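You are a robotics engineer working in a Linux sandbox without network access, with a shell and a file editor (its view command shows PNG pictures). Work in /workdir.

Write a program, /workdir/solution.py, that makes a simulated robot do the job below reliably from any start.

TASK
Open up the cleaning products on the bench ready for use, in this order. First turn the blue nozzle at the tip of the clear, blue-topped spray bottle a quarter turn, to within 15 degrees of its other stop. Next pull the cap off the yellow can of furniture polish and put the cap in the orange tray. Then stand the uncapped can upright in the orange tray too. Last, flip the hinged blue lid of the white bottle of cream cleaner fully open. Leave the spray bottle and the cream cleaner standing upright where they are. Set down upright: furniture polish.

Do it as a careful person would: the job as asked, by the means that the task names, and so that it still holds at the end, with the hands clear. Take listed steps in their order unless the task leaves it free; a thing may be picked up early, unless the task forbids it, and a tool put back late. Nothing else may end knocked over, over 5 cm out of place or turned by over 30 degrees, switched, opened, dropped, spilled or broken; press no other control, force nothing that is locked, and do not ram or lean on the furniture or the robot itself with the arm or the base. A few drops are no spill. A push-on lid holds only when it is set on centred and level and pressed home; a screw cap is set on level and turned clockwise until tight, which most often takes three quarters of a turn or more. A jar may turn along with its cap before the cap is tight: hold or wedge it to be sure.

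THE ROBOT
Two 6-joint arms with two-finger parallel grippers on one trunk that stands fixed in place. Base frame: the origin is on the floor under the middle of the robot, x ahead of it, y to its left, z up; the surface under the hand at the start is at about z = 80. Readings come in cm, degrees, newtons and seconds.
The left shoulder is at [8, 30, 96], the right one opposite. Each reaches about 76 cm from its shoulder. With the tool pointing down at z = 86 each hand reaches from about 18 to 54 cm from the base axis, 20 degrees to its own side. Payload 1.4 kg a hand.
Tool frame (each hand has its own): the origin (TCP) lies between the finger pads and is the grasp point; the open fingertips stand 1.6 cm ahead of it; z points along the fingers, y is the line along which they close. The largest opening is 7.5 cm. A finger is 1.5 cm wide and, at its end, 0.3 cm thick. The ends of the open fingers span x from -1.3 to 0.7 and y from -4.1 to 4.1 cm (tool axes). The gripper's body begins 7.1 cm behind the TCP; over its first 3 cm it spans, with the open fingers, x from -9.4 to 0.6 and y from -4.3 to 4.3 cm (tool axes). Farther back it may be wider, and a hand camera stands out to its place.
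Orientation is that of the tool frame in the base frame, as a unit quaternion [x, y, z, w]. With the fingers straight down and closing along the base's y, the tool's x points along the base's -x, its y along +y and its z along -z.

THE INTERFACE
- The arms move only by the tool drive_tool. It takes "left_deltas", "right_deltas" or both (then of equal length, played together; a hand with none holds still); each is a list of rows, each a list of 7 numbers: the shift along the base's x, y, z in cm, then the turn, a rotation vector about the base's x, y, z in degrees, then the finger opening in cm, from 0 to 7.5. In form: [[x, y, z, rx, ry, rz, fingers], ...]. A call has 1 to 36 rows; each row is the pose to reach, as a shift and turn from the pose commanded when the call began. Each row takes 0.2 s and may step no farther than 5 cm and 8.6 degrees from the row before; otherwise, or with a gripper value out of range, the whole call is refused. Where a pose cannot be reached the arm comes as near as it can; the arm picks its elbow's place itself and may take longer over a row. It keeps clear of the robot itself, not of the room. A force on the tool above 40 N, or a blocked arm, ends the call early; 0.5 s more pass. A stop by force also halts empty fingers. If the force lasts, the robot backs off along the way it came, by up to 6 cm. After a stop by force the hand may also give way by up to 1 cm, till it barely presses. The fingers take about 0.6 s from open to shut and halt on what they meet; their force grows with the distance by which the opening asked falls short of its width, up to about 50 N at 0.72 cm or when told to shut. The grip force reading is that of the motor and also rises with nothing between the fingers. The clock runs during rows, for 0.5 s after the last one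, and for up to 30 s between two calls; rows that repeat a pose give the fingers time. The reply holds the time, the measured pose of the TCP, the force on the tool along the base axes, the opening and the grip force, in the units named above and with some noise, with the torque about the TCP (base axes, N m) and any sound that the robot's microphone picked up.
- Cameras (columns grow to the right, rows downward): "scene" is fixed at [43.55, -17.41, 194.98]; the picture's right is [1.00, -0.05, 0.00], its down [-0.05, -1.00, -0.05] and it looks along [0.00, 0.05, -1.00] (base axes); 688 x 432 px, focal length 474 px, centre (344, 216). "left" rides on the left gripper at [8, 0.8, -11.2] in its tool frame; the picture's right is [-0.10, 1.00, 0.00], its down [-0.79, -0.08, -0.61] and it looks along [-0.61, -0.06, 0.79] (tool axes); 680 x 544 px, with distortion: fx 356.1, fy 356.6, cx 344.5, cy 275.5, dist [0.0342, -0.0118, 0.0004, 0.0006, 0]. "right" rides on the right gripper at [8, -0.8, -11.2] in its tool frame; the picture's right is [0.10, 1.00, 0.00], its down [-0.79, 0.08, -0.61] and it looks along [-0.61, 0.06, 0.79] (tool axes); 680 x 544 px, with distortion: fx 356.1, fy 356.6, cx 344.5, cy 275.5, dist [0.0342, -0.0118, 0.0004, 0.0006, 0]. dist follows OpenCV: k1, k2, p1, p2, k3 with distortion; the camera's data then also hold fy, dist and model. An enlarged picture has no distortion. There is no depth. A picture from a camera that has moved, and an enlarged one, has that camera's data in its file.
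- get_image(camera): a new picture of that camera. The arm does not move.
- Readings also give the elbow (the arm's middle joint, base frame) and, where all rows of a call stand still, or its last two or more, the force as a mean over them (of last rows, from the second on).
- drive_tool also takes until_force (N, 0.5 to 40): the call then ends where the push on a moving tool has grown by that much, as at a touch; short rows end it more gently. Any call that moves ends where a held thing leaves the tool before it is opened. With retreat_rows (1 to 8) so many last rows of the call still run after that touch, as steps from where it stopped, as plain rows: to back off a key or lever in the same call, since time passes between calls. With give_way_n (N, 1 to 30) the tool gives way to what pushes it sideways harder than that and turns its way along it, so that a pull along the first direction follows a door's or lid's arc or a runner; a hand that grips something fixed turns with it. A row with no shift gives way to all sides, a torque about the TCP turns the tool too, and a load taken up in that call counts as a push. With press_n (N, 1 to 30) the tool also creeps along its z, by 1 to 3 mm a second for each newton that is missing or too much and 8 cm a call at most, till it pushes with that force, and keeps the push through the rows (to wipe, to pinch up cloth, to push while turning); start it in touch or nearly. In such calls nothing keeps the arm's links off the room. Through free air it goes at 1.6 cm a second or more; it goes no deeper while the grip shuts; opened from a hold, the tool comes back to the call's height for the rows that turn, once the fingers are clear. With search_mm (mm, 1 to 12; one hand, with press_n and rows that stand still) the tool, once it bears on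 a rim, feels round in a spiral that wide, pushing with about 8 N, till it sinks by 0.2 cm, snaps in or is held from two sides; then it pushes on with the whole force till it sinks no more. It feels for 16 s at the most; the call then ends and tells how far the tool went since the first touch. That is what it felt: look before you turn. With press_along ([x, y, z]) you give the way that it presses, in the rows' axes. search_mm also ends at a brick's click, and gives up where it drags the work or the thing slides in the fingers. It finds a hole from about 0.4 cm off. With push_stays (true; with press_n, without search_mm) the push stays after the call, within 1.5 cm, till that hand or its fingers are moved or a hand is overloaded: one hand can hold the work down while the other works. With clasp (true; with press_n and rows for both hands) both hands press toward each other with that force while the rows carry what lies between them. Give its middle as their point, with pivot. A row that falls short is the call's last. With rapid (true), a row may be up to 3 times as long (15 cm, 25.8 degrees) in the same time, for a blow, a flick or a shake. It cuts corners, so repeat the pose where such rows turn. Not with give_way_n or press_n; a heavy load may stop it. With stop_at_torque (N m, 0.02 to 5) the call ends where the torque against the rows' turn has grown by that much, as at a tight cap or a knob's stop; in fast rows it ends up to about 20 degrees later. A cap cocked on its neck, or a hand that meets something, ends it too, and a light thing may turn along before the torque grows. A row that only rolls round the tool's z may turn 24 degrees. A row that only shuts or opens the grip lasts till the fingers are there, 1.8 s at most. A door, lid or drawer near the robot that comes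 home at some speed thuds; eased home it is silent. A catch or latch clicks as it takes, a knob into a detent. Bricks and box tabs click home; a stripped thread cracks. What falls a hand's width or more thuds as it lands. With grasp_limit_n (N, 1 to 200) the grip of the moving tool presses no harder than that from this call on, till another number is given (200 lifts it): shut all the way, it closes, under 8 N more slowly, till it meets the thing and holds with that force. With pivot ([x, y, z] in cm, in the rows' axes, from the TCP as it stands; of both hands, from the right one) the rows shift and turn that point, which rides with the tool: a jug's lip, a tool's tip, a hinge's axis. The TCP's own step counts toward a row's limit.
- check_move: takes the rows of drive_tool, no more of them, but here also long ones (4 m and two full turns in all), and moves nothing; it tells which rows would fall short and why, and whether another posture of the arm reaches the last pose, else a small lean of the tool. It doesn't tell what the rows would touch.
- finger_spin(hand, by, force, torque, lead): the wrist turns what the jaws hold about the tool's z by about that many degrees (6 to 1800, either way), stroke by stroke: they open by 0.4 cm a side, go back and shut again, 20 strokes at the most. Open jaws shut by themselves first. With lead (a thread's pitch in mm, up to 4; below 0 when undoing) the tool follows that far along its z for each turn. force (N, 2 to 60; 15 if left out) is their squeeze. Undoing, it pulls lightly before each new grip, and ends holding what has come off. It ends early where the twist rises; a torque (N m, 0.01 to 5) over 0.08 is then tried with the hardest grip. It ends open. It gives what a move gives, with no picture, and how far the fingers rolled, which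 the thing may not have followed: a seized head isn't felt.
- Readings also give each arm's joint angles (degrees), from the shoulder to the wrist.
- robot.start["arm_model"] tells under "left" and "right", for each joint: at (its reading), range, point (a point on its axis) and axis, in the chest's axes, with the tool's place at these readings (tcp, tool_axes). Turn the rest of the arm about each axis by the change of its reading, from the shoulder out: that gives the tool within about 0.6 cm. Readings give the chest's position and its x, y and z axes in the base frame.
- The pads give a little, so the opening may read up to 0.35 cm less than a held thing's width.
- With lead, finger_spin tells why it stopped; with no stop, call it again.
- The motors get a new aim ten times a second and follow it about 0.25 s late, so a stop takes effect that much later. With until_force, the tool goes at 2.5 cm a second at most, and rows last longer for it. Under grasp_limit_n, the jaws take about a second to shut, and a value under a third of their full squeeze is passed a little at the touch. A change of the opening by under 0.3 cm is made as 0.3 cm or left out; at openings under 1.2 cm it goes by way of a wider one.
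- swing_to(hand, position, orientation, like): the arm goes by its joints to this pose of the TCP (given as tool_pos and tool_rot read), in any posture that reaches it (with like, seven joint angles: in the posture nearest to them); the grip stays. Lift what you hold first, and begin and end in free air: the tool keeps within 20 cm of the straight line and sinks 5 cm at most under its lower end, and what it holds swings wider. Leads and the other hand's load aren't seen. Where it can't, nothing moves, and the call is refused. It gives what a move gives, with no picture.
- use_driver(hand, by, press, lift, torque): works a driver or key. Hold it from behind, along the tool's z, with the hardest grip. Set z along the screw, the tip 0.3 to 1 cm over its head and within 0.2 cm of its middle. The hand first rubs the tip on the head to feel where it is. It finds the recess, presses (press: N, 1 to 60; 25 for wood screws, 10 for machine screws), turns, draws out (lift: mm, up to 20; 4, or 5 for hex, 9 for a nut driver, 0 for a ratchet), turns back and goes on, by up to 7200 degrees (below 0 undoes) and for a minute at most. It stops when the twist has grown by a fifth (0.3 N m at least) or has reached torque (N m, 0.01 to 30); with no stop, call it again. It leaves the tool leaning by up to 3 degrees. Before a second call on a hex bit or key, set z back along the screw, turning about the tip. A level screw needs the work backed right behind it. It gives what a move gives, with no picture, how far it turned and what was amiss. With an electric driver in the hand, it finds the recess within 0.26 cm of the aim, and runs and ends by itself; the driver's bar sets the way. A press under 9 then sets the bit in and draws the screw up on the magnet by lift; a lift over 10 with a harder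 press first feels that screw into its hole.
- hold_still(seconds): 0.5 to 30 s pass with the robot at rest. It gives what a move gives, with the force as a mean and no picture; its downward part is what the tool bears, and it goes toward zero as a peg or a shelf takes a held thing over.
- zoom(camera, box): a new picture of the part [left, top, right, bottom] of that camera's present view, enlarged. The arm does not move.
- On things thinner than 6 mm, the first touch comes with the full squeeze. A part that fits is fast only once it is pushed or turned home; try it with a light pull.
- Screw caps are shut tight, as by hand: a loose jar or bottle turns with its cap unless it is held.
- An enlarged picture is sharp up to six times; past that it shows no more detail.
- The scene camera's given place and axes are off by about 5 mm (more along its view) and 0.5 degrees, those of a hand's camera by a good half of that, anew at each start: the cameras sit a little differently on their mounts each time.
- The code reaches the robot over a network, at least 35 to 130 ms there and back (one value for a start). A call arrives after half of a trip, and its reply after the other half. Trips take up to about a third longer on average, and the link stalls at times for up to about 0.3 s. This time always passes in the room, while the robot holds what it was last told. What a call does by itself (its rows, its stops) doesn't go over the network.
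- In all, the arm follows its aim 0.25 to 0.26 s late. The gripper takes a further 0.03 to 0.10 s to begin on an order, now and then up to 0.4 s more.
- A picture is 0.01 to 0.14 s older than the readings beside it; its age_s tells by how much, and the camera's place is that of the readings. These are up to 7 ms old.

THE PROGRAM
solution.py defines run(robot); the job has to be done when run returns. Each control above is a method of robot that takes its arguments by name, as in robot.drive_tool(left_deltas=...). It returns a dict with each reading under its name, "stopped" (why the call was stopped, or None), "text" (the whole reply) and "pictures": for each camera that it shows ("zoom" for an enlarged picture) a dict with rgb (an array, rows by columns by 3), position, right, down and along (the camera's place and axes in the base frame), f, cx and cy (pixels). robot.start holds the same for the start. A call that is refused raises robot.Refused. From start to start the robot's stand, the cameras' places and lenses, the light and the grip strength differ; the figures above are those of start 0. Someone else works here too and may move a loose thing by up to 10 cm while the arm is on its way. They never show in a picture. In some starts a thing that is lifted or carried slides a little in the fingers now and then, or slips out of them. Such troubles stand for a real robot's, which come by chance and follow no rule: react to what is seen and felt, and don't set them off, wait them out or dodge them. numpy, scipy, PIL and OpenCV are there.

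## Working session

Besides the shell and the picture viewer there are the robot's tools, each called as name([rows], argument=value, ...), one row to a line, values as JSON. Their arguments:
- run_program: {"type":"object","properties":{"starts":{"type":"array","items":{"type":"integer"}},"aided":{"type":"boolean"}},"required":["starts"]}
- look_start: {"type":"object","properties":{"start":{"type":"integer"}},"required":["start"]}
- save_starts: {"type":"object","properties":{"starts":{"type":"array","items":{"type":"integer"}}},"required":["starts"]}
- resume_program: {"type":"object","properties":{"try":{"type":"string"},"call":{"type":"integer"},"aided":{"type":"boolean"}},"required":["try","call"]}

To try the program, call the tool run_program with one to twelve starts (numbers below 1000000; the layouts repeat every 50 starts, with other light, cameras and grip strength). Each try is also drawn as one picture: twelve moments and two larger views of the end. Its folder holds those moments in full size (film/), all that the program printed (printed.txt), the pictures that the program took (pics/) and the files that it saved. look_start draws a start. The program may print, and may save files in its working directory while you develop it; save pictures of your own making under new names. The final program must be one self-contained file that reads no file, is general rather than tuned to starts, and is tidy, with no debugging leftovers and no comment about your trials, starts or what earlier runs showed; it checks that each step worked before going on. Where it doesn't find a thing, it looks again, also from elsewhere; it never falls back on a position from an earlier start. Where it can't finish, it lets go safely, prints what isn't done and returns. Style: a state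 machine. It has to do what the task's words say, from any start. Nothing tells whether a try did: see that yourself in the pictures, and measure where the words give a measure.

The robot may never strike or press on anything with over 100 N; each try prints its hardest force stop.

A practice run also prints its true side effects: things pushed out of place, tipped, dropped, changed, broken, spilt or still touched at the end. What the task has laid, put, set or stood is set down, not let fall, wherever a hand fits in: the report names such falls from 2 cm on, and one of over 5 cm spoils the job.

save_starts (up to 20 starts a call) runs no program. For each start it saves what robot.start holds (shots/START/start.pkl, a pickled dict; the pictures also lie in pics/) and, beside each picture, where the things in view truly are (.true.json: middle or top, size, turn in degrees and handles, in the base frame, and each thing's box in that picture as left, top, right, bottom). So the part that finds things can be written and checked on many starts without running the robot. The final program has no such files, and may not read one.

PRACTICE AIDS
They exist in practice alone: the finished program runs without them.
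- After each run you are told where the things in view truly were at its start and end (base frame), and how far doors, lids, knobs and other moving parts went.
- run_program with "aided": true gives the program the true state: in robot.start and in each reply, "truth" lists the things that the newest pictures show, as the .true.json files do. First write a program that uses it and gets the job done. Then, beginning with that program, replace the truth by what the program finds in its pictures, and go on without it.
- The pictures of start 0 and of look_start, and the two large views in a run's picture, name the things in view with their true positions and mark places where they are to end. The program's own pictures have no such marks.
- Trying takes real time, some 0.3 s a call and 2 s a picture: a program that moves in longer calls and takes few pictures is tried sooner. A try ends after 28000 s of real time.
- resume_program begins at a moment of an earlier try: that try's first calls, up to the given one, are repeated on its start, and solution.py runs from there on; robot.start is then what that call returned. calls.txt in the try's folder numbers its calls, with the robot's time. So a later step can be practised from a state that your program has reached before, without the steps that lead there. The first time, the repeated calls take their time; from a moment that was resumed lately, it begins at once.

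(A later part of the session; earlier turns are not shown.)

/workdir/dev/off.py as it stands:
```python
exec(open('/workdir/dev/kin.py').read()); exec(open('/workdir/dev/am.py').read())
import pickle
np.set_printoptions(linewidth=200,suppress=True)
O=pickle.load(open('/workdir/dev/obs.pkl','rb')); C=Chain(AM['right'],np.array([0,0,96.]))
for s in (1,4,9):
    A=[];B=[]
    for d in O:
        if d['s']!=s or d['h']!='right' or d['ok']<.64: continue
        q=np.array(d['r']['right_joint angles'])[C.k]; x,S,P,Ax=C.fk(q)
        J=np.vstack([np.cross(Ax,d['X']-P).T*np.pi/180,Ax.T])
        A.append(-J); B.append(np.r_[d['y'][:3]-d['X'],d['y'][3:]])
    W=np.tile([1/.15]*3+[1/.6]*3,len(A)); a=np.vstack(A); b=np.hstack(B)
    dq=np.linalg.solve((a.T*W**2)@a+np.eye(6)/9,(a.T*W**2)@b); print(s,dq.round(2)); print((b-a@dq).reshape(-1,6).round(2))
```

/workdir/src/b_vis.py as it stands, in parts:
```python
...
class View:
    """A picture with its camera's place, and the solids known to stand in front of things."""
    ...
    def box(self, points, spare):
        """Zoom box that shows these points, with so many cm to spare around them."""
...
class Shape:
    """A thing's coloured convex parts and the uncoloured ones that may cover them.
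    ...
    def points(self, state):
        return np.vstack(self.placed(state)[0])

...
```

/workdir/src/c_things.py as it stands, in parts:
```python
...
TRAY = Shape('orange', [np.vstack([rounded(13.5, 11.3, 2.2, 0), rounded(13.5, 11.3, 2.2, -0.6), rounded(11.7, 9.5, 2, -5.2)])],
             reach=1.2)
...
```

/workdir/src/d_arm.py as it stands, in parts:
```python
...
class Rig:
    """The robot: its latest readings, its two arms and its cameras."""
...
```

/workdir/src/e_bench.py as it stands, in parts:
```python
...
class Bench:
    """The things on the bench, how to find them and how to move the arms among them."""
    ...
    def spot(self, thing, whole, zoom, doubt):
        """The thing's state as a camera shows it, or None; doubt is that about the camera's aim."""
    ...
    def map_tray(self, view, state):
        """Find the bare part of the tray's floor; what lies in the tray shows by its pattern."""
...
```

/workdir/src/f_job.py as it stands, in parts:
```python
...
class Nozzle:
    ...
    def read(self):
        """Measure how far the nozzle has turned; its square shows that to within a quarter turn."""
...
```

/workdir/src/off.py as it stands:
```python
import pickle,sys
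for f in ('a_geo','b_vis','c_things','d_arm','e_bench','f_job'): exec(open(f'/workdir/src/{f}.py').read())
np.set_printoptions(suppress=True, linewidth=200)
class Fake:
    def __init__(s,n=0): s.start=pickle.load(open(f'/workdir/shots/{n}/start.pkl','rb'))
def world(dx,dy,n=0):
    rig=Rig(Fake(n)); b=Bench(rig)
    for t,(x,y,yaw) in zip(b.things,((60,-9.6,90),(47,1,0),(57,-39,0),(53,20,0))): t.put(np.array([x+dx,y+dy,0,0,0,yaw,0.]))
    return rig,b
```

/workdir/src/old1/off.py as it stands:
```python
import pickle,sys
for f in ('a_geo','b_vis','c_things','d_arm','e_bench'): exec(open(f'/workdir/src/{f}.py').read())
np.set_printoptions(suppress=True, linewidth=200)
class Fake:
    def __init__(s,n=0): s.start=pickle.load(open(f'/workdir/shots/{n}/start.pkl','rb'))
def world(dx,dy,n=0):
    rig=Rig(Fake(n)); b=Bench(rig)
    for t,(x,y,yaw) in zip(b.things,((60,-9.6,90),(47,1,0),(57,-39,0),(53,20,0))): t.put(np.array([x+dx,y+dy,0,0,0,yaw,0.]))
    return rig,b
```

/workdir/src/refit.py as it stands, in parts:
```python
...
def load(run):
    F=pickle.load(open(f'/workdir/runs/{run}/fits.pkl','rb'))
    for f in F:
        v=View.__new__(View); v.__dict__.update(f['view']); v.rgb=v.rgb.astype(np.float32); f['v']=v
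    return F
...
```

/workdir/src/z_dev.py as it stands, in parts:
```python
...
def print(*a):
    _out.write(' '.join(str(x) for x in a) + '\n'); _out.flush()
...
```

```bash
        self.bench, self.rig = bench, bench.rig
        self.can, self.cap = bench.can, bench.cap

    @staticmethod
    def pose(thing, grasp, back):
        """The hand so far back from a grasp, which is a height on the thing's axis and tool axes in its frame."""
        height, axes = grasp[0], thing.axes @ grasp[1]
        return thing.place + height * thing.axes[:, 2] - back * axes[:, 2], axes

    def rate(self, arm, thing, grasp, obstacles):
        return self.bench.rate(arm, [self.pose(thing, grasp, back) for back in (0, 5, 10, 13)], obstacles, WIDE_OPEN)

    def approach(self, arm, thing, grasp):
        arm.grip(WIDE_OPEN, rows=1)
        position, axes = self.pose(thing, grasp, 13)
        self.bench.travel(arm, arm.solve(position + 3 * UP * (position[2] < BENCH + 15), axes)[0])
        self.bench.confirm(*self.bench.things)
        self.bench.sight(arm, thing)

    def take(self, arm, thing, grasp, force):
        """Come up to a thing, looking again on the way, and grip it."""
        for back in (9, 5):
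            arm.settle(*self.pose(thing, grasp, back), within=0.3)
            self.bench.resight(arm, thing)
        arm.settle(*self.pose(thing, grasp, 0.2), within=0.2, step=1)
        arm.grip(0, grasp_limit_n=force)
        if not arm.grips():
            raise Trouble(f'the fingers missed the {thing.name}')
        arm.note_hold(thing)

    def plan_pull(self):
        """Grasps for a level hand on the can's body and a steep one on its cap that leave both room."""
        left, right = self.rig.arms
        obstacles, options = self.bench.obstacles(right, but=[self.can, left]), []
        for arm, usual, pitch, height in ((right, 55, 3, self.BODY), (left, -55, 45, self.TOP)):
            options.append([])
            for swing in range(-70, 61, 10):
                grasp = height, tool(usual + swing, pitch)
                rate = self.rate(arm, self.can, grasp, obstacles)
                if rate > 1:
                    spheres = np.vstack([arm.spheres(arm.solve(*self.pose(self.can, grasp, back))[0], 6.5) for back in (0, 5)])
                    options[-1].append((min(rate, 4) / 4 - abs(swing) / 120, spheres, grasp))
        pairs = [(hold[0] + pull[0] + min(room, 2.5), hold[2], pull[2])
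                 for hold, pull in itertools.product(*options) if (room := gap(hold[1], pull[1])) > 1]
        if not pairs:
            raise Trouble('there is no room for both hands at the can')
        return max(pairs, key=lambda pair: pair[0])[1:]

    def uncap(self):
        (puller, holder), can = self.rig.arms, self.can
        hold, pull = self.plan_pull()
        self.approach(puller, can, pull)
        self.approach(holder, can, hold)
        self.take(holder, can, hold, 200)
        can.put(can.state, doubt=0.6)
        self.bench.sight(puller, can)
        self.take(puller, can, pull, 40)
        position, axes = puller.pose()
        starts = [(arm, arm.motors(), arm.flex(UP)) for arm in (puller, holder)]
        apart = position[2] - holder.pose()[0][2]
        for force in np.arange(3, 15.0):
            self.rig.drive({arm: [joints + flex * share] * 2
                            for (arm, joints, flex), share in zip(starts, (force, -min(force - 1, 6)))})
            if puller.pose()[0][2] - holder.pose()[0][2] > apart + 1.5:
                break
        else:
            raise Trouble('the cap does not come off')
        if not puller.grips():
            raise Trouble('the fingers slipped off the cap')
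        self.bench.part_can()
        puller.held, holder.held = self.cap, can
        puller.line(position + 6 * UP, axes)
        holder.exert(-0.5 * UP, 3)

    def pick_up(self, thing):
        """Take the can or the cap, however it lies, with a hand that can bring it to the tray."""
        if thing is self.can:
            grasps = [(self.BODY, tool(yaw, 3)) for yaw in range(0, 360, 10)]
        else:
            grasps = [(0.5 * (thing.lean < 45), tool(yaw, pitch, roll)) for yaw in range(0, 360, 15)
                      for pitch, roll in itertools.product((-30, 0, 30, 45, 65, 85), (0, 180))]
        if thing is self.cap or thing.lean > 45:
            grasps = [grasp for grasp in grasps if (thing.axes @ grasp[1])[2, 2] < -0.68]
        obstacles = {arm: self.bench.obstacles(arm, but=[thing]) for arm in self.rig.arms}
        options = [(min(self.rate(arm, thing, grasp, obstacles[arm]), 3) - 3 * abs((thing.axes @ grasp[1])[2, 1]), arm, grasp)
                   for arm, grasp in itertools.product(self.rig.arms, grasps)]
        for merit, arm, grasp in sorted(options, key=lambda option: -option[0])[:8]:
            hold = -grasp[0] * grasp[1][2], grasp[1].T
            if merit > 0.3 and self.plan_landing(arm, thing, hold, thing.axes @ grasp[1], self.bench.tray_spots()):
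                self.approach(arm, thing, grasp)
                self.take(arm, thing, grasp, 200 if thing is self.can else 40)
                arm.held = thing
                return arm
        raise Trouble(f'no hand can bring the {thing.name} to the tray')

    def landing(self, thing, hold, axes, spot, heading, lift=0.0, back=0.0):
        """The hand's pose for resting its load on a spot: the can upright, the cap on an end or on its side."""
        axis = axes @ hold[1][:, 2]
        on_side = thing is self.cap and abs(axis[2]) < 0.7
        wanted = axis * [1, 1, 0] if on_side else UP if thing is self.can else UP * axis[2]
        axes = turn(tilt(axis, wanted)) @ axes
        axes = turn([0, 0, heading - bearing(axes[:, 2] - axes[:, 0])]) @ axes
        origin = spot + ((CAN_RADIUS if on_side else thing.height) + lift) * UP
        return origin - axes @ hold[0] - back * axes[:, 2], axes

    def plan_landing(self, arm, thing, hold, axes, spots):
        """The best of these spots and the hand's heading there; the cap leaves the near ones to the can."""
        obstacles = self.bench.obstacles(arm, but=[thing])
        others = [other.spheres() for other in self.bench.things if other is not thing and other.state is not None]
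        rooms = np.minimum(spots[:, 3], (cdist(spots[:, :2], np.vstack(others)[:, :2]) - np.vstack(others)[:, 3]).min(1)) - CAN_RADIUS
        distances = np.linalg.norm(spots[:, :2] - (self.can if self.can.state is not None else thing).place[:2], axis=1)
        bonuses = np.minimum(rooms, 1.5) * 2 + distances * (0.15 if thing is self.cap else -0.1)
        present = bearing(axes[:, 2] - axes[:, 0])
        options = [(bonuses[k] - abs(heading - present) / 100, (spots[k, :3], heading))
                   for k in np.argsort(-bonuses)[:40] if rooms[k] > 0.6 for heading in range(-105, 106, 15)]

        def rate(option):
            poses = [self.landing(thing, hold, axes, *option, lift, back) for lift, back in ((0, 0), (self.HOVER, 0), (0.5, 4), (1, 9))]
            return self.bench.rate(arm, poses, obstacles, WIDE_OPEN) + 0.5

        return choose(options, rate, 2.5)

    def check_hold(self, arm):
        """Make sure that the load is still there, and see how it sits in the fingers by now."""
        thing = arm.held
        if not arm.grips():
            raise Trouble(f'the {thing.name} has slipped from the fingers')
        thing.state = arm.carried()
        with contextlib.suppress(Trouble):
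            self.bench.sight(arm, thing, 1.0, 8.0)
            arm.note_hold(thing)

    def clearance(self, arm):
        """How high the load is above the bench."""
        arm.held.state = arm.carried()
        return arm.held.shape.points(arm.held.state)[:, 2].min() - BENCH - 0.6 * (arm.held is self.can and arm.held.lean < 45)

    def set_down(self, arm, spots):
        bench, thing = self.bench, arm.held
        self.check_hold(arm)
        if self.clearance(arm) < self.HOVER - 1:
            position, axes = arm.pose()
            arm.exert(2.5 * UP * (thing is self.can), 3)
            arm.settle(position + (self.HOVER + 0.4 - self.clearance(arm)) * UP, axes, within=0.8, step=1)
        choice = self.plan_landing(arm, thing, arm.hold, arm.pose()[1], spots)
        if choice is None:
            raise Trouble(f'there is no room to set the {thing.name} down')

        def pose(lift):
            return self.landing(thing, arm.hold, arm.pose()[1], *choice, lift)

        bench.travel(arm, arm.solve(*pose(self.HOVER), arm.joints())[0], wanted=1.5)
        bench.confirm(bench.tray)
        for lift in (self.HOVER, 1.5):
            arm.settle(*pose(lift), within=0.4, step=1)
            self.check_hold(arm)
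        arm.line(*pose(1.0), step=1)
        stalls = 0
        for _ in range(12):
            height = arm.pose()[0][2]
            arm.line(*pose(height - pose(0)[0][2] - 0.6), step=0.3)
            stalls = stalls + 1 if height - arm.pose()[0][2] < 0.2 else 0
            if stalls == 2:
                break
        if stalls < 2 or arm.pose()[0][2] > pose(1.6)[0][2]:
            raise Trouble(f'the {thing.name} does not come to rest on its spot')
        self.release(arm)

    def release(self, arm):
        thing = arm.held
        arm.exert(-0.5 * UP, 3)
        thing.state, arm.held = arm.carried(), None
        arm.grip(WIDE_OPEN, rows=5)
        position, axes = arm.pose()
        arm.line(position - 9 * axes[:, 2] + UP, step=1)

    def stow(self, thing):
        """Set the can or the cap down in the tray, and see that it stays as it was set."""
        arm = next((arm for arm in self.rig.arms if arm.held is thing), None) or self.pick_up(thing)
        self.set_down(arm, self.bench.tray_spots())
        self.bench.sight(arm, thing, 1.0, 8.0)
        self.bench.park(arm)

    def put_back(self, arm):
        """Rid a hand of its load on the bench."""
        if self.clearance(arm) < 0.8:
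            self.release(arm)
        else:
            self.set_down(arm, self.bench.bench_spots())


class Lid:
    """Flips the cream cleaner's lid up by its lip with one fingertip, then pushes it over to its stop."""
    SHUT, OPEN = 15.0, 143.0
    ANGLES = (0, 25, 50, 75, 100, 125, 150)

    def __init__(self, bench):
        self.bench, self.cream, self.arm = bench, bench.cream, bench.rig.right

    def done(self):
        return self.cream.state is not None and self.cream.state[6] > self.OPEN

    def pose(self, x, z, pitch=0.0):
        """The hand with its lower fingertip at this point of the lid's plane of swing."""
        heading = self.cream.state[5]
        axes = tool(heading, pitch, -90)
        return self.cream.place + turn([0, 0, heading]) @ [x, 0, z] - axes @ [0, self.arm.opening / 2, 1.6], axes

    def inside(self, angle, back=0.0):
        """The hand with its fingertips in the lid as it stands at this angle."""
        x, _, z = LID_HINGE + turn([0, angle, 0]) @ [-np.interp(angle, (10, 60), (3.6, 2.6)), 0, -0.5]
        return self.pose(x - back, z, np.interp(angle, (30, 80), (0, 30)))

    def lift(self):
        """Take the strain slowly and the rest at once, so that the catch gives before the bottle rises."""
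        arm = self.arm
        for x in (-8, -4):
            arm.settle(*self.pose(x, -0.9), within=0.3)
            self.bench.resight(arm, self.cream)
        arm.settle(*self.pose(-2.7, -0.95), step=1)
        arm.line(*self.pose(-1.7, -0.95), step=0.4)
        hooked, flex = arm.trace([self.pose(-1.7, -0.2)])[0] - arm.offset, arm.flex(UP)
        height = arm.pose()[0][2]
        arm.rig.drive({arm: [hooked + flex * force for force in (0, 1, 2, 3, 3.5)]})
        if arm.pose()[0][2] < height + 2:
            arm.rig.drive({arm: [hooked + flex * 8] * 3}, rapid=True)
        if arm.pose()[0][2] < height + 2:
            raise Trouble('the lid does not come up')
        arm.rub = np.zeros(6)
        arm.line(arm.pose()[0] - 5 * arm.pose()[1][:, 2])
        self.cream.put(self.cream.state, doubt=1.0)

    def look(self):
        self.arm.settle(*self.pose(-6, 1.5, 10), within=0.4)
        self.bench.sight(self.arm, self.cream, 1.0, 1.2, self.ANGLES)
        return self.cream.state[6]

    def push(self, start, end):
        arm = self.arm
        arm.grip(0.0, rows=1)
        arm.settle(*self.inside(start, back=3), within=0.25)
        arm.line(*self.inside(start), step=0.7)
        arm.follow([self.inside(angle) for angle in np.arange(start + 5, end + 1, 5)])
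        arm.follow([self.inside(angle) for angle in np.arange(end - 8, 95, -8)])
        arm.line(*self.inside(95, back=4), step=1)

    def flip(self):
        bench, arm = self.bench, self.arm
        arm.grip(4.0, rows=1)
        bench.travel(arm, arm.solve(*self.pose(-13, -0.9))[0])
        bench.confirm(*bench.things)
        if self.cream.state[6] < self.SHUT:
            self.cream.state[6] = 0
        bench.sight(arm, self.cream)
        if self.cream.state[6] < self.SHUT:
            self.lift()
        for end in (165, 172, 179):
            angle = self.look()
            if angle < self.SHUT:
                raise Trouble('the lid is still shut')
            self.push(min(angle - 12, 70), end)
            if self.look() > self.OPEN:
                return
        raise Trouble('the lid does not go to its stop')
E
cat > g_main.py <<'E'


# ---------------------------------------------------------------- the state machine

class State(enum.Enum):
    PREPARE = 'clear the view'
    SURVEY = 'look the bench over'
    NOZZLE = "turn the spray bottle's nozzle"
    UNCAP = 'pull the cap off the can'
    STOW_CAP = 'put the cap in the tray'
    STOW_CAN = 'stand the can upright in the tray'
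    LID = "flip the cream cleaner's lid open"
    RECOVER = 'let go and draw back'
    END = 'end'


class Job:
    """Each state has a method that returns the next state; trouble in any of them leads to RECOVER."""
    TRIES = 4

    def __init__(self, robot):
        self.rig = Rig(robot)
        self.bench = Bench(self.rig)
        self.nozzle, self.polish, self.lid = Nozzle(self.bench), Polish(self.bench), Lid(self.bench)
        self.visits = collections.Counter()

    def undone(self):
        """The steps that are left, in their order, each with the things that it needs."""
        bench, parted = self.bench, bool(self.bench.loose)
        steps = [(State.NOZZLE, self.nozzle.done(), [bench.spray]),
                 (State.UNCAP, parted, [bench.can]),
                 (State.STOW_CAP, parted and bench.in_tray(bench.cap), [bench.cap, bench.tray]),
                 (State.STOW_CAN, parted and bench.in_tray(bench.can) and bench.can.lean < 12, [*bench.loose[:1], bench.tray]),
                 (State.LID, self.lid.done(), [bench.cream])]
        return {state: things for state, done, things in steps if not done}

    def prepare(self):
        for arm, side in zip(self.rig.arms, (1, -1)):
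            arm.line(np.array([28.0, 33 * side, 102]), tool(0, 65), 3)
            self.bench.park(arm)
            print('align', arm.align_camera(), arm.mount.round(2))
        return State.SURVEY

    def survey(self):
        bench = self.bench
        for arm in self.rig.arms:
            bench.park(arm)
        missing = bench.find(bench.things)
        for state, things in self.undone().items():
            if state is State.STOW_CAN and not bench.loose:
                continue
            if self.visits[state] < self.TRIES and all(thing.state is not None and thing not in missing for thing in things):
                return state
        return State.END

    def turn_nozzle(self):
        self.nozzle.turn()
        return State.SURVEY

    def uncap(self):
        self.polish.uncap()
        return State.STOW_CAP if self.bench.tray.state is not None else State.RECOVER

    def stow_cap(self):
        self.polish.stow(self.bench.cap)
        return State.STOW_CAN if self.rig.right.held else State.SURVEY

    def stow_can(self):
        self.polish.stow(self.bench.can)
        return State.SURVEY

    def flip_lid(self):
        self.lid.flip()
        return State.SURVEY

    def recover(self):
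        for arm in self.rig.arms:
            if arm.held and not arm.grips():
                arm.held.state, arm.held = None, None
        for arm in self.rig.arms:
            if arm.held:
                self.polish.put_back(arm)
            else:
                self.let_go(arm)
            self.bench.park(arm)
        return State.SURVEY

    def let_go(self, arm):
        """Stop pushing, free the fingers and back them away from whatever they are near."""
        arm.exert(np.zeros(3), 3)
        width = arm.reading('gripper_width')
        if arm.opening == 0 and width > 0.5:
            arm.grip(min(width + 2, WIDE_OPEN), rows=5)
        position, axes = arm.pose()
        if gap(arm.spheres(arm.joints()), self.bench.obstacles(arm)) < 3:
            with contextlib.suppress(Trouble):
                arm.line(position - 8 * axes[:, 2] + 0.5 * UP, step=1)

    def run(self):
        actions = {State.PREPARE: self.prepare, State.SURVEY: self.survey, State.NOZZLE: self.turn_nozzle,
                   State.UNCAP: self.uncap, State.STOW_CAP: self.stow_cap, State.STOW_CAN: self.stow_can,
                   State.LID: self.flip_lid, State.RECOVER: self.recover}
        state = State.PREPARE
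        while state is not State.END:
            self.visits[state] += 1
            print('STATE', state.name); tr()
            try:
                state = actions[state]()
            except (Trouble, self.rig.robot.Refused) as trouble:
                print(f'Could not {state.value}: {trouble}.')
                state = State.RECOVER if self.visits[State.RECOVER] < 3 * self.TRIES else State.END
        for state in self.undone():
            print(f'Not done: {state.value}.')


def run(robot):
    Job(robot).run()
E
sed -i 's/^import enum/import contextlib\nimport enum/' a_geo.py
python3 - <<'E'
s=open('/workdir/src/z_dev.py').read()
s=s.replace("def fit(self, view, guesses, radius, spread):\n    out = _fit(self, view, guesses, radius, spread)","def fit(self, view, guesses, radius, spread, prior=None):\n    out = _fit(self, view, guesses, radius, spread, prior)")
s=s.replace("DEV['fits'].append(dict(name=name, view=dict(view.__dict__), guesses=guesses,","DEV['fits'].append(dict(name=name, prior=prior, view=dict(view.__dict__, rgb=view.rgb.astype(np.float16)), guesses=guesses,")
s=s.replace("'d', (out[0] - guesses[0]).round(2))","*([] if prior is None else ['d', (out[0] - prior).round(2)]))")
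s=s.replace("im = view.rgb.copy()","im = view.rgb.clip(0, 255).astype(np.uint8)")
a=s.index("_settle, _line"); b=s.index("_drive = Rig.drive")
s=s[:a]+'''_settle = Arm.settle
def settle(self, position, axes, *a, **k):
    n = DEV.get('calls', 0); _settle(self, position, axes, *a, **k); print('  settle', DEV['calls'] - n, (self.pose()[0] - position).round(2))
Arm.settle = settle
def _wrap(cls, name, show, truth=False):
    f = getattr(cls, name)
    def g(self, *a, **k):
        r = f(self, *a, **k); print(' ', name, show(self, r, *a))
        if truth: tr()
        return r
    setattr(cls, name, g)
_wrap(Nozzle, 'read', lambda s, r: round(s.angle, 1), True)
_wrap(Nozzle, 'plan', lambda s, r: np.round(r, 1))
_wrap(Polish, 'plan_pull', lambda s, r: [round(bearing(g[1][:, 2])) for g in r])
_wrap(Polish, 'plan_landing', lambda s, r, *a: r)
_wrap(Polish, 'check_hold', lambda s, r, arm: arm.held.state.round(1), True)
_wrap(Polish, 'release', lambda s, r, arm: '', True)
_wrap(Lid, 'look', lambda s, r: round(r, 1), True)
'''+s[b:]
s=s.replace("    rig = DEV['rig']\n","    if 'rig' not in DEV: return\n    rig = DEV['rig']\n")
s=s.replace("            if w in t: print('  SAID'","            if self.readings['stopped']: print('  STOPPED', self.readings['stopped']); break\n            if w in t: print('  SAID'")
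s=s.replace("""    print('   T', *[""","""    old = DEV.get('shown', {}); DEV['shown'] = {n: str(T[n].get('centre')) + str(T[n].get('now')) for n in T}
    print('   T', *[""").replace("if n in T and s in DEV.get('show', s)])","if n in T and s != 'trig' and DEV['shown'][n] != old.get(n)])").replace("('cream', 'cream cleaner'))","('cream', 'cream cleaner'), ('tray', 'plastic tray'))")
open('/workdir/src/z_dev.py','w').write(s)
s=open('/workdir/src/off.py').read()
s=s.replace("'e_bench')","'e_bench','f_job')")
open('/workdir/src/off.py','w').write(s)
s=open('/workdir/src/refit.py').read()
s=s.replace("f['v']=v","v.rgb=v.rgb.astype(np.float32); f['v']=v").replace("im = view.rgb.copy()","im = view.rgb.clip(0,255).astype(np.uint8)").replace("f['radius'],f['spread'])","f['radius'],f['spread'],f.get('prior'))")
open('/workdir/src/refit.py','w').write(s)
E
./mk.sh f_job.py g_main.py z_dev.py; wc -l ../solution.py
```

```text
1439 ../solution.py
```

```bash
cd /workdir/src; cat > t6.py <<'E'
exec(open('/workdir/src/off.py').read())
import json, glob, time
from multiprocessing import Pool
def one(n):
    st=pickle.load(open(f'/workdir/shots/{n}/start.pkl','rb')); P=st['pictures']['scene']
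    T={t['name']:t for t in json.load(open(glob.glob(f'/workdir/shots/{n}/pics/*scene*.true.json')[0]))['things']}
    rig=Rig(Fake(n)); b=Bench(rig); g=rig.gains['scene']; cnt=[0]; q=[0]
    def zoom(box=None):
        if box is None: return View(P,g)
        cnt[0]+=1; l,t,r,bt=box; k=688/(r-l); Q=dict(P); Q['rgb']=cv2.resize(P['rgb'][t:bt,l:r],(688,int(round((bt-t)*k))),interpolation=cv2.INTER_CUBIC)
        Q['f']=P['f']*k; Q.pop('fy',None); Q['cx']=(P['cx']-l)*k; Q['cy']=(P['cy']-t)*k; return View(Q,g)
    f0=Shape.fit
    def fit(s,*a):
        o=f0(s,*a); q[0]=o[1]; return o
    Shape.fit=fit
    out=f'{n:2d}'; t0=time.time(); tile=np.zeros((93,150,3),np.uint8)
    for th,name in zip(b.things,('blue nozzle','lid','cream cleaner flip lid','plastic tray')):
        cnt[0]=0; s=b.spot(th,zoom(),zoom,.3)
        if s is None: out+=f' | NONE {cnt[0]} {name in T}         '; continue
        e=np.linalg.norm(s[:2]-T[name]['centre'][:2]) if name in T else -1
        out+=f' | {cnt[0]} q{q[0]:.2f} e{e:.1f} y{s[5]:4.0f}'+(f' a{s[6]:3.0f}' if th is b.cream else '')
        if th is b.tray:
            v=zoom(zoom().box(TRAY.points(s),1)); b.map_tray(v,s); F=b.floor; ok=F[F[:,3]>4.2]
            out+=f' spots {len(ok)} x{ok[:,0].min():.0f}..{ok[:,0].max():.0f} y{ok[:,1].min():.0f}..{ok[:,1].max():.0f}' if len(ok) else ' nospots'
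    Shape.fit=f0
    return out+f' {time.time()-t0:.0f}s'
cv2.setNumThreads(1)
with Pool(8) as p:
    for o in p.map(one,range(50)): print(o)
E
nproc; OMP_NUM_THREADS=1 python3 t6.py
```

```text
2
 0 | 2 q0.88 e0.2 y  89 | 1 q0.61 e0.4 y   0 | 1 q0.87 e0.4 y   6 a-20 | 1 q0.87 e0.4 y  -0 spots 22 x-7..-6 y-5..5 16s
 1 | 2 q0.79 e1.2 y  90 | 1 q0.75 e0.8 y   0 | 1 q0.89 e1.5 y   9 a-17 | 1 q0.82 e0.9 y   0 spots 24 x-7..-5 y-5..5 17s
 2 | 2 q0.86 e0.8 y  90 | 1 q0.62 e0.8 y   0 | 1 q0.69 e0.9 y   5 a -2 | 1 q0.81 e0.8 y   1 spots 23 x-7..-5 y-5..5 15s
 3 | 2 q0.83 e1.0 y  89 | 1 q0.78 e0.5 y   0 | 1 q0.79 e1.1 y -10 a-10 | 1 q0.82 e0.8 y  -0 spots 23 x-7..-5 y-5..5 15s
 4 | NONE 2 True          | 1 q0.66 e2.5 y   0 | 1 q0.84 e2.1 y  11 a-15 | NONE 1 True          15s
 5 | 2 q0.82 e0.6 y  90 | 1 q0.69 e0.8 y  -0 | 1 q0.90 e0.7 y  -0 a-12 | 1 q0.71 e0.9 y  -0 spots 23 x-7..-5 y-5..5 15s
 6 | 2 q0.80 e0.5 y  90 | 1 q0.84 e0.6 y   0 | 1 q0.85 e0.9 y  15 a-18 | 1 q0.86 e0.7 y   0 spots 22 x-7..-6 y-5..5 15s
 7 | 2 q0.91 e0.2 y  90 | 2 q0.68 e0.3 y  -0 | 1 q0.65 e0.2 y  -4 a -8 | 1 q0.83 e0.4 y  -0 spots 24 x-7..-5 y-5..5 14s
 8 | 2 q0.77 e0.6 y  90 | 1 q0.71 e0.6 y   0 | 1 q0.82 e0.8 y   4 a-17 | 1 q0.74 e0.6 y   1 spots 25 x-7..-5 y-5..5 20s
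 9 | 3 q0.76 e1.0 y  90 | 1 q0.65 e0.9 y   0 | 1 q0.89 e1.0 y   1 a-25 | 1 q0.71 e1.0 y  -0 spots 2 x-7..-7 y-5..-4 23s
10 | 1 q0.79 e0.2 y  90 | 1 q0.71 e0.2 y  -0 | 1 q0.88 e0.4 y -15 a-20 | 1 q0.86 e0.4 y  -0 spots 33 x-7..-5 y-5..5 17s
11 | 2 q0.77 e1.4 y  89 | 1 q0.69 e1.5 y  -0 | 1 q0.86 e1.2 y -61 a-19 | 1 q0.66 e1.4 y   0 spots 25 x-7..-5 y-5..5 18s
12 | 2 q0.84 e0.4 y  89 | 1 q0.64 e0.3 y  -0 | NONE 2 True          | 1 q0.78 e0.5 y  -0 spots 24 x-7..-5 y-5..5 15s
13 | 2 q0.78 e0.2 y  90 | 1 q0.71 e0.4 y  -0 | 1 q0.86 e0.6 y -32 a-24 | 1 q0.72 e0.6 y   1 spots 25 x-7..-5 y-5..5 19s
14 | 2 q0.86 e0.7 y  90 | 1 q0.68 e0.4 y   0 | 1 q0.92 e1.1 y -59 a -3 | 1 q0.89 e0.2 y   0 nospots 16s
15 | 1 q0.79 e0.5 y  89 | 1 q0.73 e0.4 y  -0 | 1 q0.80 e0.4 y -75 a-12 | 1 q0.76 e0.5 y   0 spots 25 x-7..-5 y-5..5 13s
16 | 1 q0.76 e1.2 y  88 | 1 q0.71 e1.0 y  -0 | 1 q0.81 e1.4 y   3 a-20 | 1 q0.77 e1.1 y  -0 spots 25 x-7..-5 y-5..5 16s
17 | 2 q0.72 e0.6 y  90 | 1 q0.55 e0.7 y  -0 | 1 q0.64 e0.4 y   4 a -9 | 1 q0.78 e0.7 y  -0 spots 25 x-7..-5 y-5..5 18s
18 | 2 q0.79 e0.7 y  91 | 1 q0.68 e0.8 y  -0 | 1 q0.88 e0.5 y -62 a-11 | 1 q0.83 e0.9 y   0 spots 24 x-7..-5 y-5..5 17s
19 | 2 q0.79 e0.3 y  90 | 1 q0.63 e0.4 y   0 | 1 q0.91 e0.2 y  -1 a -4 | 1 q0.73 e0.6 y   0 spots 8 x-7..-6 y-5..-1 15s
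20 | 2 q0.78 e0.4 y  90 | 1 q0.78 e0.4 y  -0 | 1 q0.82 e0.3 y -61 a-18 | 1 q0.83 e0.5 y   1 spots 22 x-7..-6 y-5..5 15s
21 | 2 q0.77 e0.3 y  88 | 1 q0.67 e0.4 y  -0 | 1 q0.85 e0.0 y -24 a-21 | 1 q0.85 e0.6 y  -1 spots 24 x-7..-5 y-5..5 17s
22 | 3 q0.73 e0.3 y  89 | 1 q0.66 e0.3 y   0 | NONE 2 True          | 1 q0.79 e0.5 y  -0 spots 22 x-7..-6 y-5..5 18s
23 | 1 q0.75 e0.3 y  88 | 1 q0.76 e0.2 y   0 | 1 q0.69 e0.2 y   3 a-23 | 1 q0.79 e0.1 y   0 nospots 15s
24 | 2 q0.87 e0.5 y  91 | 1 q0.57 e0.7 y   0 | 1 q0.90 e0.1 y  10 a-12 | 1 q0.68 e0.9 y  -0 spots 23 x-7..-5 y-5..5 14s
25 | 2 q0.69 e1.7 y  91 | 1 q0.66 e1.4 y   0 | 1 q0.80 e1.8 y -28 a-16 | 1 q0.87 e1.5 y   0 spots 22 x-7..-6 y-5..5 16s
26 | 1 q0.74 e0.5 y  87 | 1 q0.76 e0.5 y  -0 | 1 q0.79 e0.9 y -80 a-16 | 1 q0.86 e0.7 y   0 spots 25 x-7..-5 y-5..5 14s
27 | 3 q0.85 e0.3 y  90 | 1 q0.62 e0.3 y   0 | 1 q0.87 e0.6 y   1 a-16 | 1 q0.71 e0.2 y  -0 spots 23 x-7..-5 y-5..5 18s
28 | 2 q0.84 e0.6 y  90 | 1 q0.75 e0.8 y   0 | 1 q0.80 e0.8 y -47 a-20 | 1 q0.73 e0.9 y  -0 spots 24 x-7..-5 y-5..5 18s
29 | 2 q0.82 e1.2 y  89 | 1 q0.73 e1.0 y   0 | 1 q0.80 e1.4 y -11 a-15 | NONE 1 True          16s
30 | 2 q0.83 e0.4 y  89 | 1 q0.74 e0.5 y   0 | 1 q0.81 e0.3 y -12 a-25 | 1 q0.91 e0.6 y   0 spots 25 x-7..-5 y-5..5 15s
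31 | 2 q0.88 e0.5 y  90 | 1 q0.76 e0.5 y   0 | 1 q0.85 e0.5 y   6 a-14 | 1 q0.74 e0.6 y   0 nospots 16s
32 | 2 q0.80 e0.4 y  87 | 1 q0.68 e0.2 y   0 | 1 q0.77 e0.6 y -30 a-21 | 1 q0.70 e0.2 y  -1 spots 26 x-7..-5 y-5..5 15s
33 | 1 q0.88 e0.8 y  91 | 1 q0.73 e0.7 y   0 | 1 q0.65 e0.8 y -61 a-14 | NONE 1 True          13s
34 | 2 q0.87 e0.6 y  89 | 1 q0.63 e0.7 y   0 | NONE 2 True          | 1 q0.86 e0.8 y  -0 spots 23 x-7..-5 y-5..5 15s
35 | 2 q0.78 e0.8 y  89 | 1 q0.72 e0.9 y   0 | 1 q0.85 e1.0 y -57 a-28 | 1 q0.72 e0.9 y  -0 spots 25 x-7..-5 y-5..5 18s
36 | 2 q0.82 e1.6 y  91 | 1 q0.65 e1.7 y   0 | 1 q0.74 e1.6 y -61 a-22 | 1 q0.78 e1.8 y  -0 spots 23 x-7..-5 y-5..5 14s
37 | 1 q0.92 e0.7 y  89 | 1 q0.66 e0.6 y   0 | NONE 2 True          | 1 q0.73 e0.6 y  -0 spots 23 x-7..-5 y-5..5 13s
38 | 1 q0.74 e0.7 y  90 | 1 q0.70 e0.5 y  -0 | 1 q0.81 e0.7 y  18 a-21 | 1 q0.69 e0.5 y   0 spots 25 x-7..-5 y-5..5 17s
39 | 2 q0.88 e0.5 y  89 | 1 q0.74 e0.4 y   0 | 1 q0.72 e0.8 y -74 a-10 | 1 q0.75 e0.2 y  -1 spots 1 x-7..-7 y-5..-5 14s
40 | 2 q0.73 e0.7 y  90 | 1 q0.61 e0.8 y   0 | 1 q0.92 e0.3 y  15 a-20 | 1 q0.78 e1.1 y  -1 spots 15 x-7..-6 y-5..5 15s
41 | 2 q0.74 e0.4 y  90 | 1 q0.69 e0.4 y  -0 | 1 q0.81 e0.3 y   7 a-17 | 1 q0.74 e0.4 y   0 spots 17 x-7..-6 y-5..5 16s
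42 | 1 q0.71 e1.0 y  89 | 1 q0.68 e1.0 y  -0 | 1 q0.72 e1.2 y -48 a-16 | 1 q0.67 e1.0 y   0 spots 24 x-7..-5 y-5..5 16s
43 | 2 q0.87 e0.4 y  90 | 1 q0.73 e0.6 y  -0 | 1 q0.89 e0.2 y   7 a-13 | NONE 1 True          13s
44 | 2 q0.90 e0.5 y  90 | 1 q0.70 e0.3 y   0 | 1 q0.85 e0.7 y   0 a-14 | 1 q0.76 e0.3 y   0 spots 22 x-7..-6 y-5..5 14s
45 | 1 q0.79 e1.3 y  88 | 1 q0.66 e1.3 y   0 | 1 q0.70 e1.1 y  16 a-17 | 1 q0.74 e1.3 y  -0 spots 10 x-7..-6 y-5..-1 13s
46 | 2 q0.79 e0.7 y  89 | 1 q0.75 e0.7 y   0 | 1 q0.74 e0.8 y -33 a-21 | 1 q0.75 e0.7 y  -0 spots 24 x-7..-5 y-5..5 16s
47 | 2 q0.86 e0.5 y  91 | 1 q0.61 e0.5 y  -0 | 1 q0.88 e0.9 y   3 a-14 | 1 q0.72 e0.3 y   1 nospots 7s
48 | 3 q0.78 e0.3 y  91 | 1 q0.65 e0.3 y   0 | 1 q0.85 e0.2 y   5 a -1 | 1 q0.72 e0.4 y   0 spots 22 x-7..-6 y-5..5 8s
49 | 2 q0.89 e0.8 y  90 | 1 q0.63 e0.9 y  -0 | 1 q0.92 e0.6 y   9 a-14 | 1 q0.64 e0.9 y  -0 spots 8 x-7..-6 y-5..-2 4s
```

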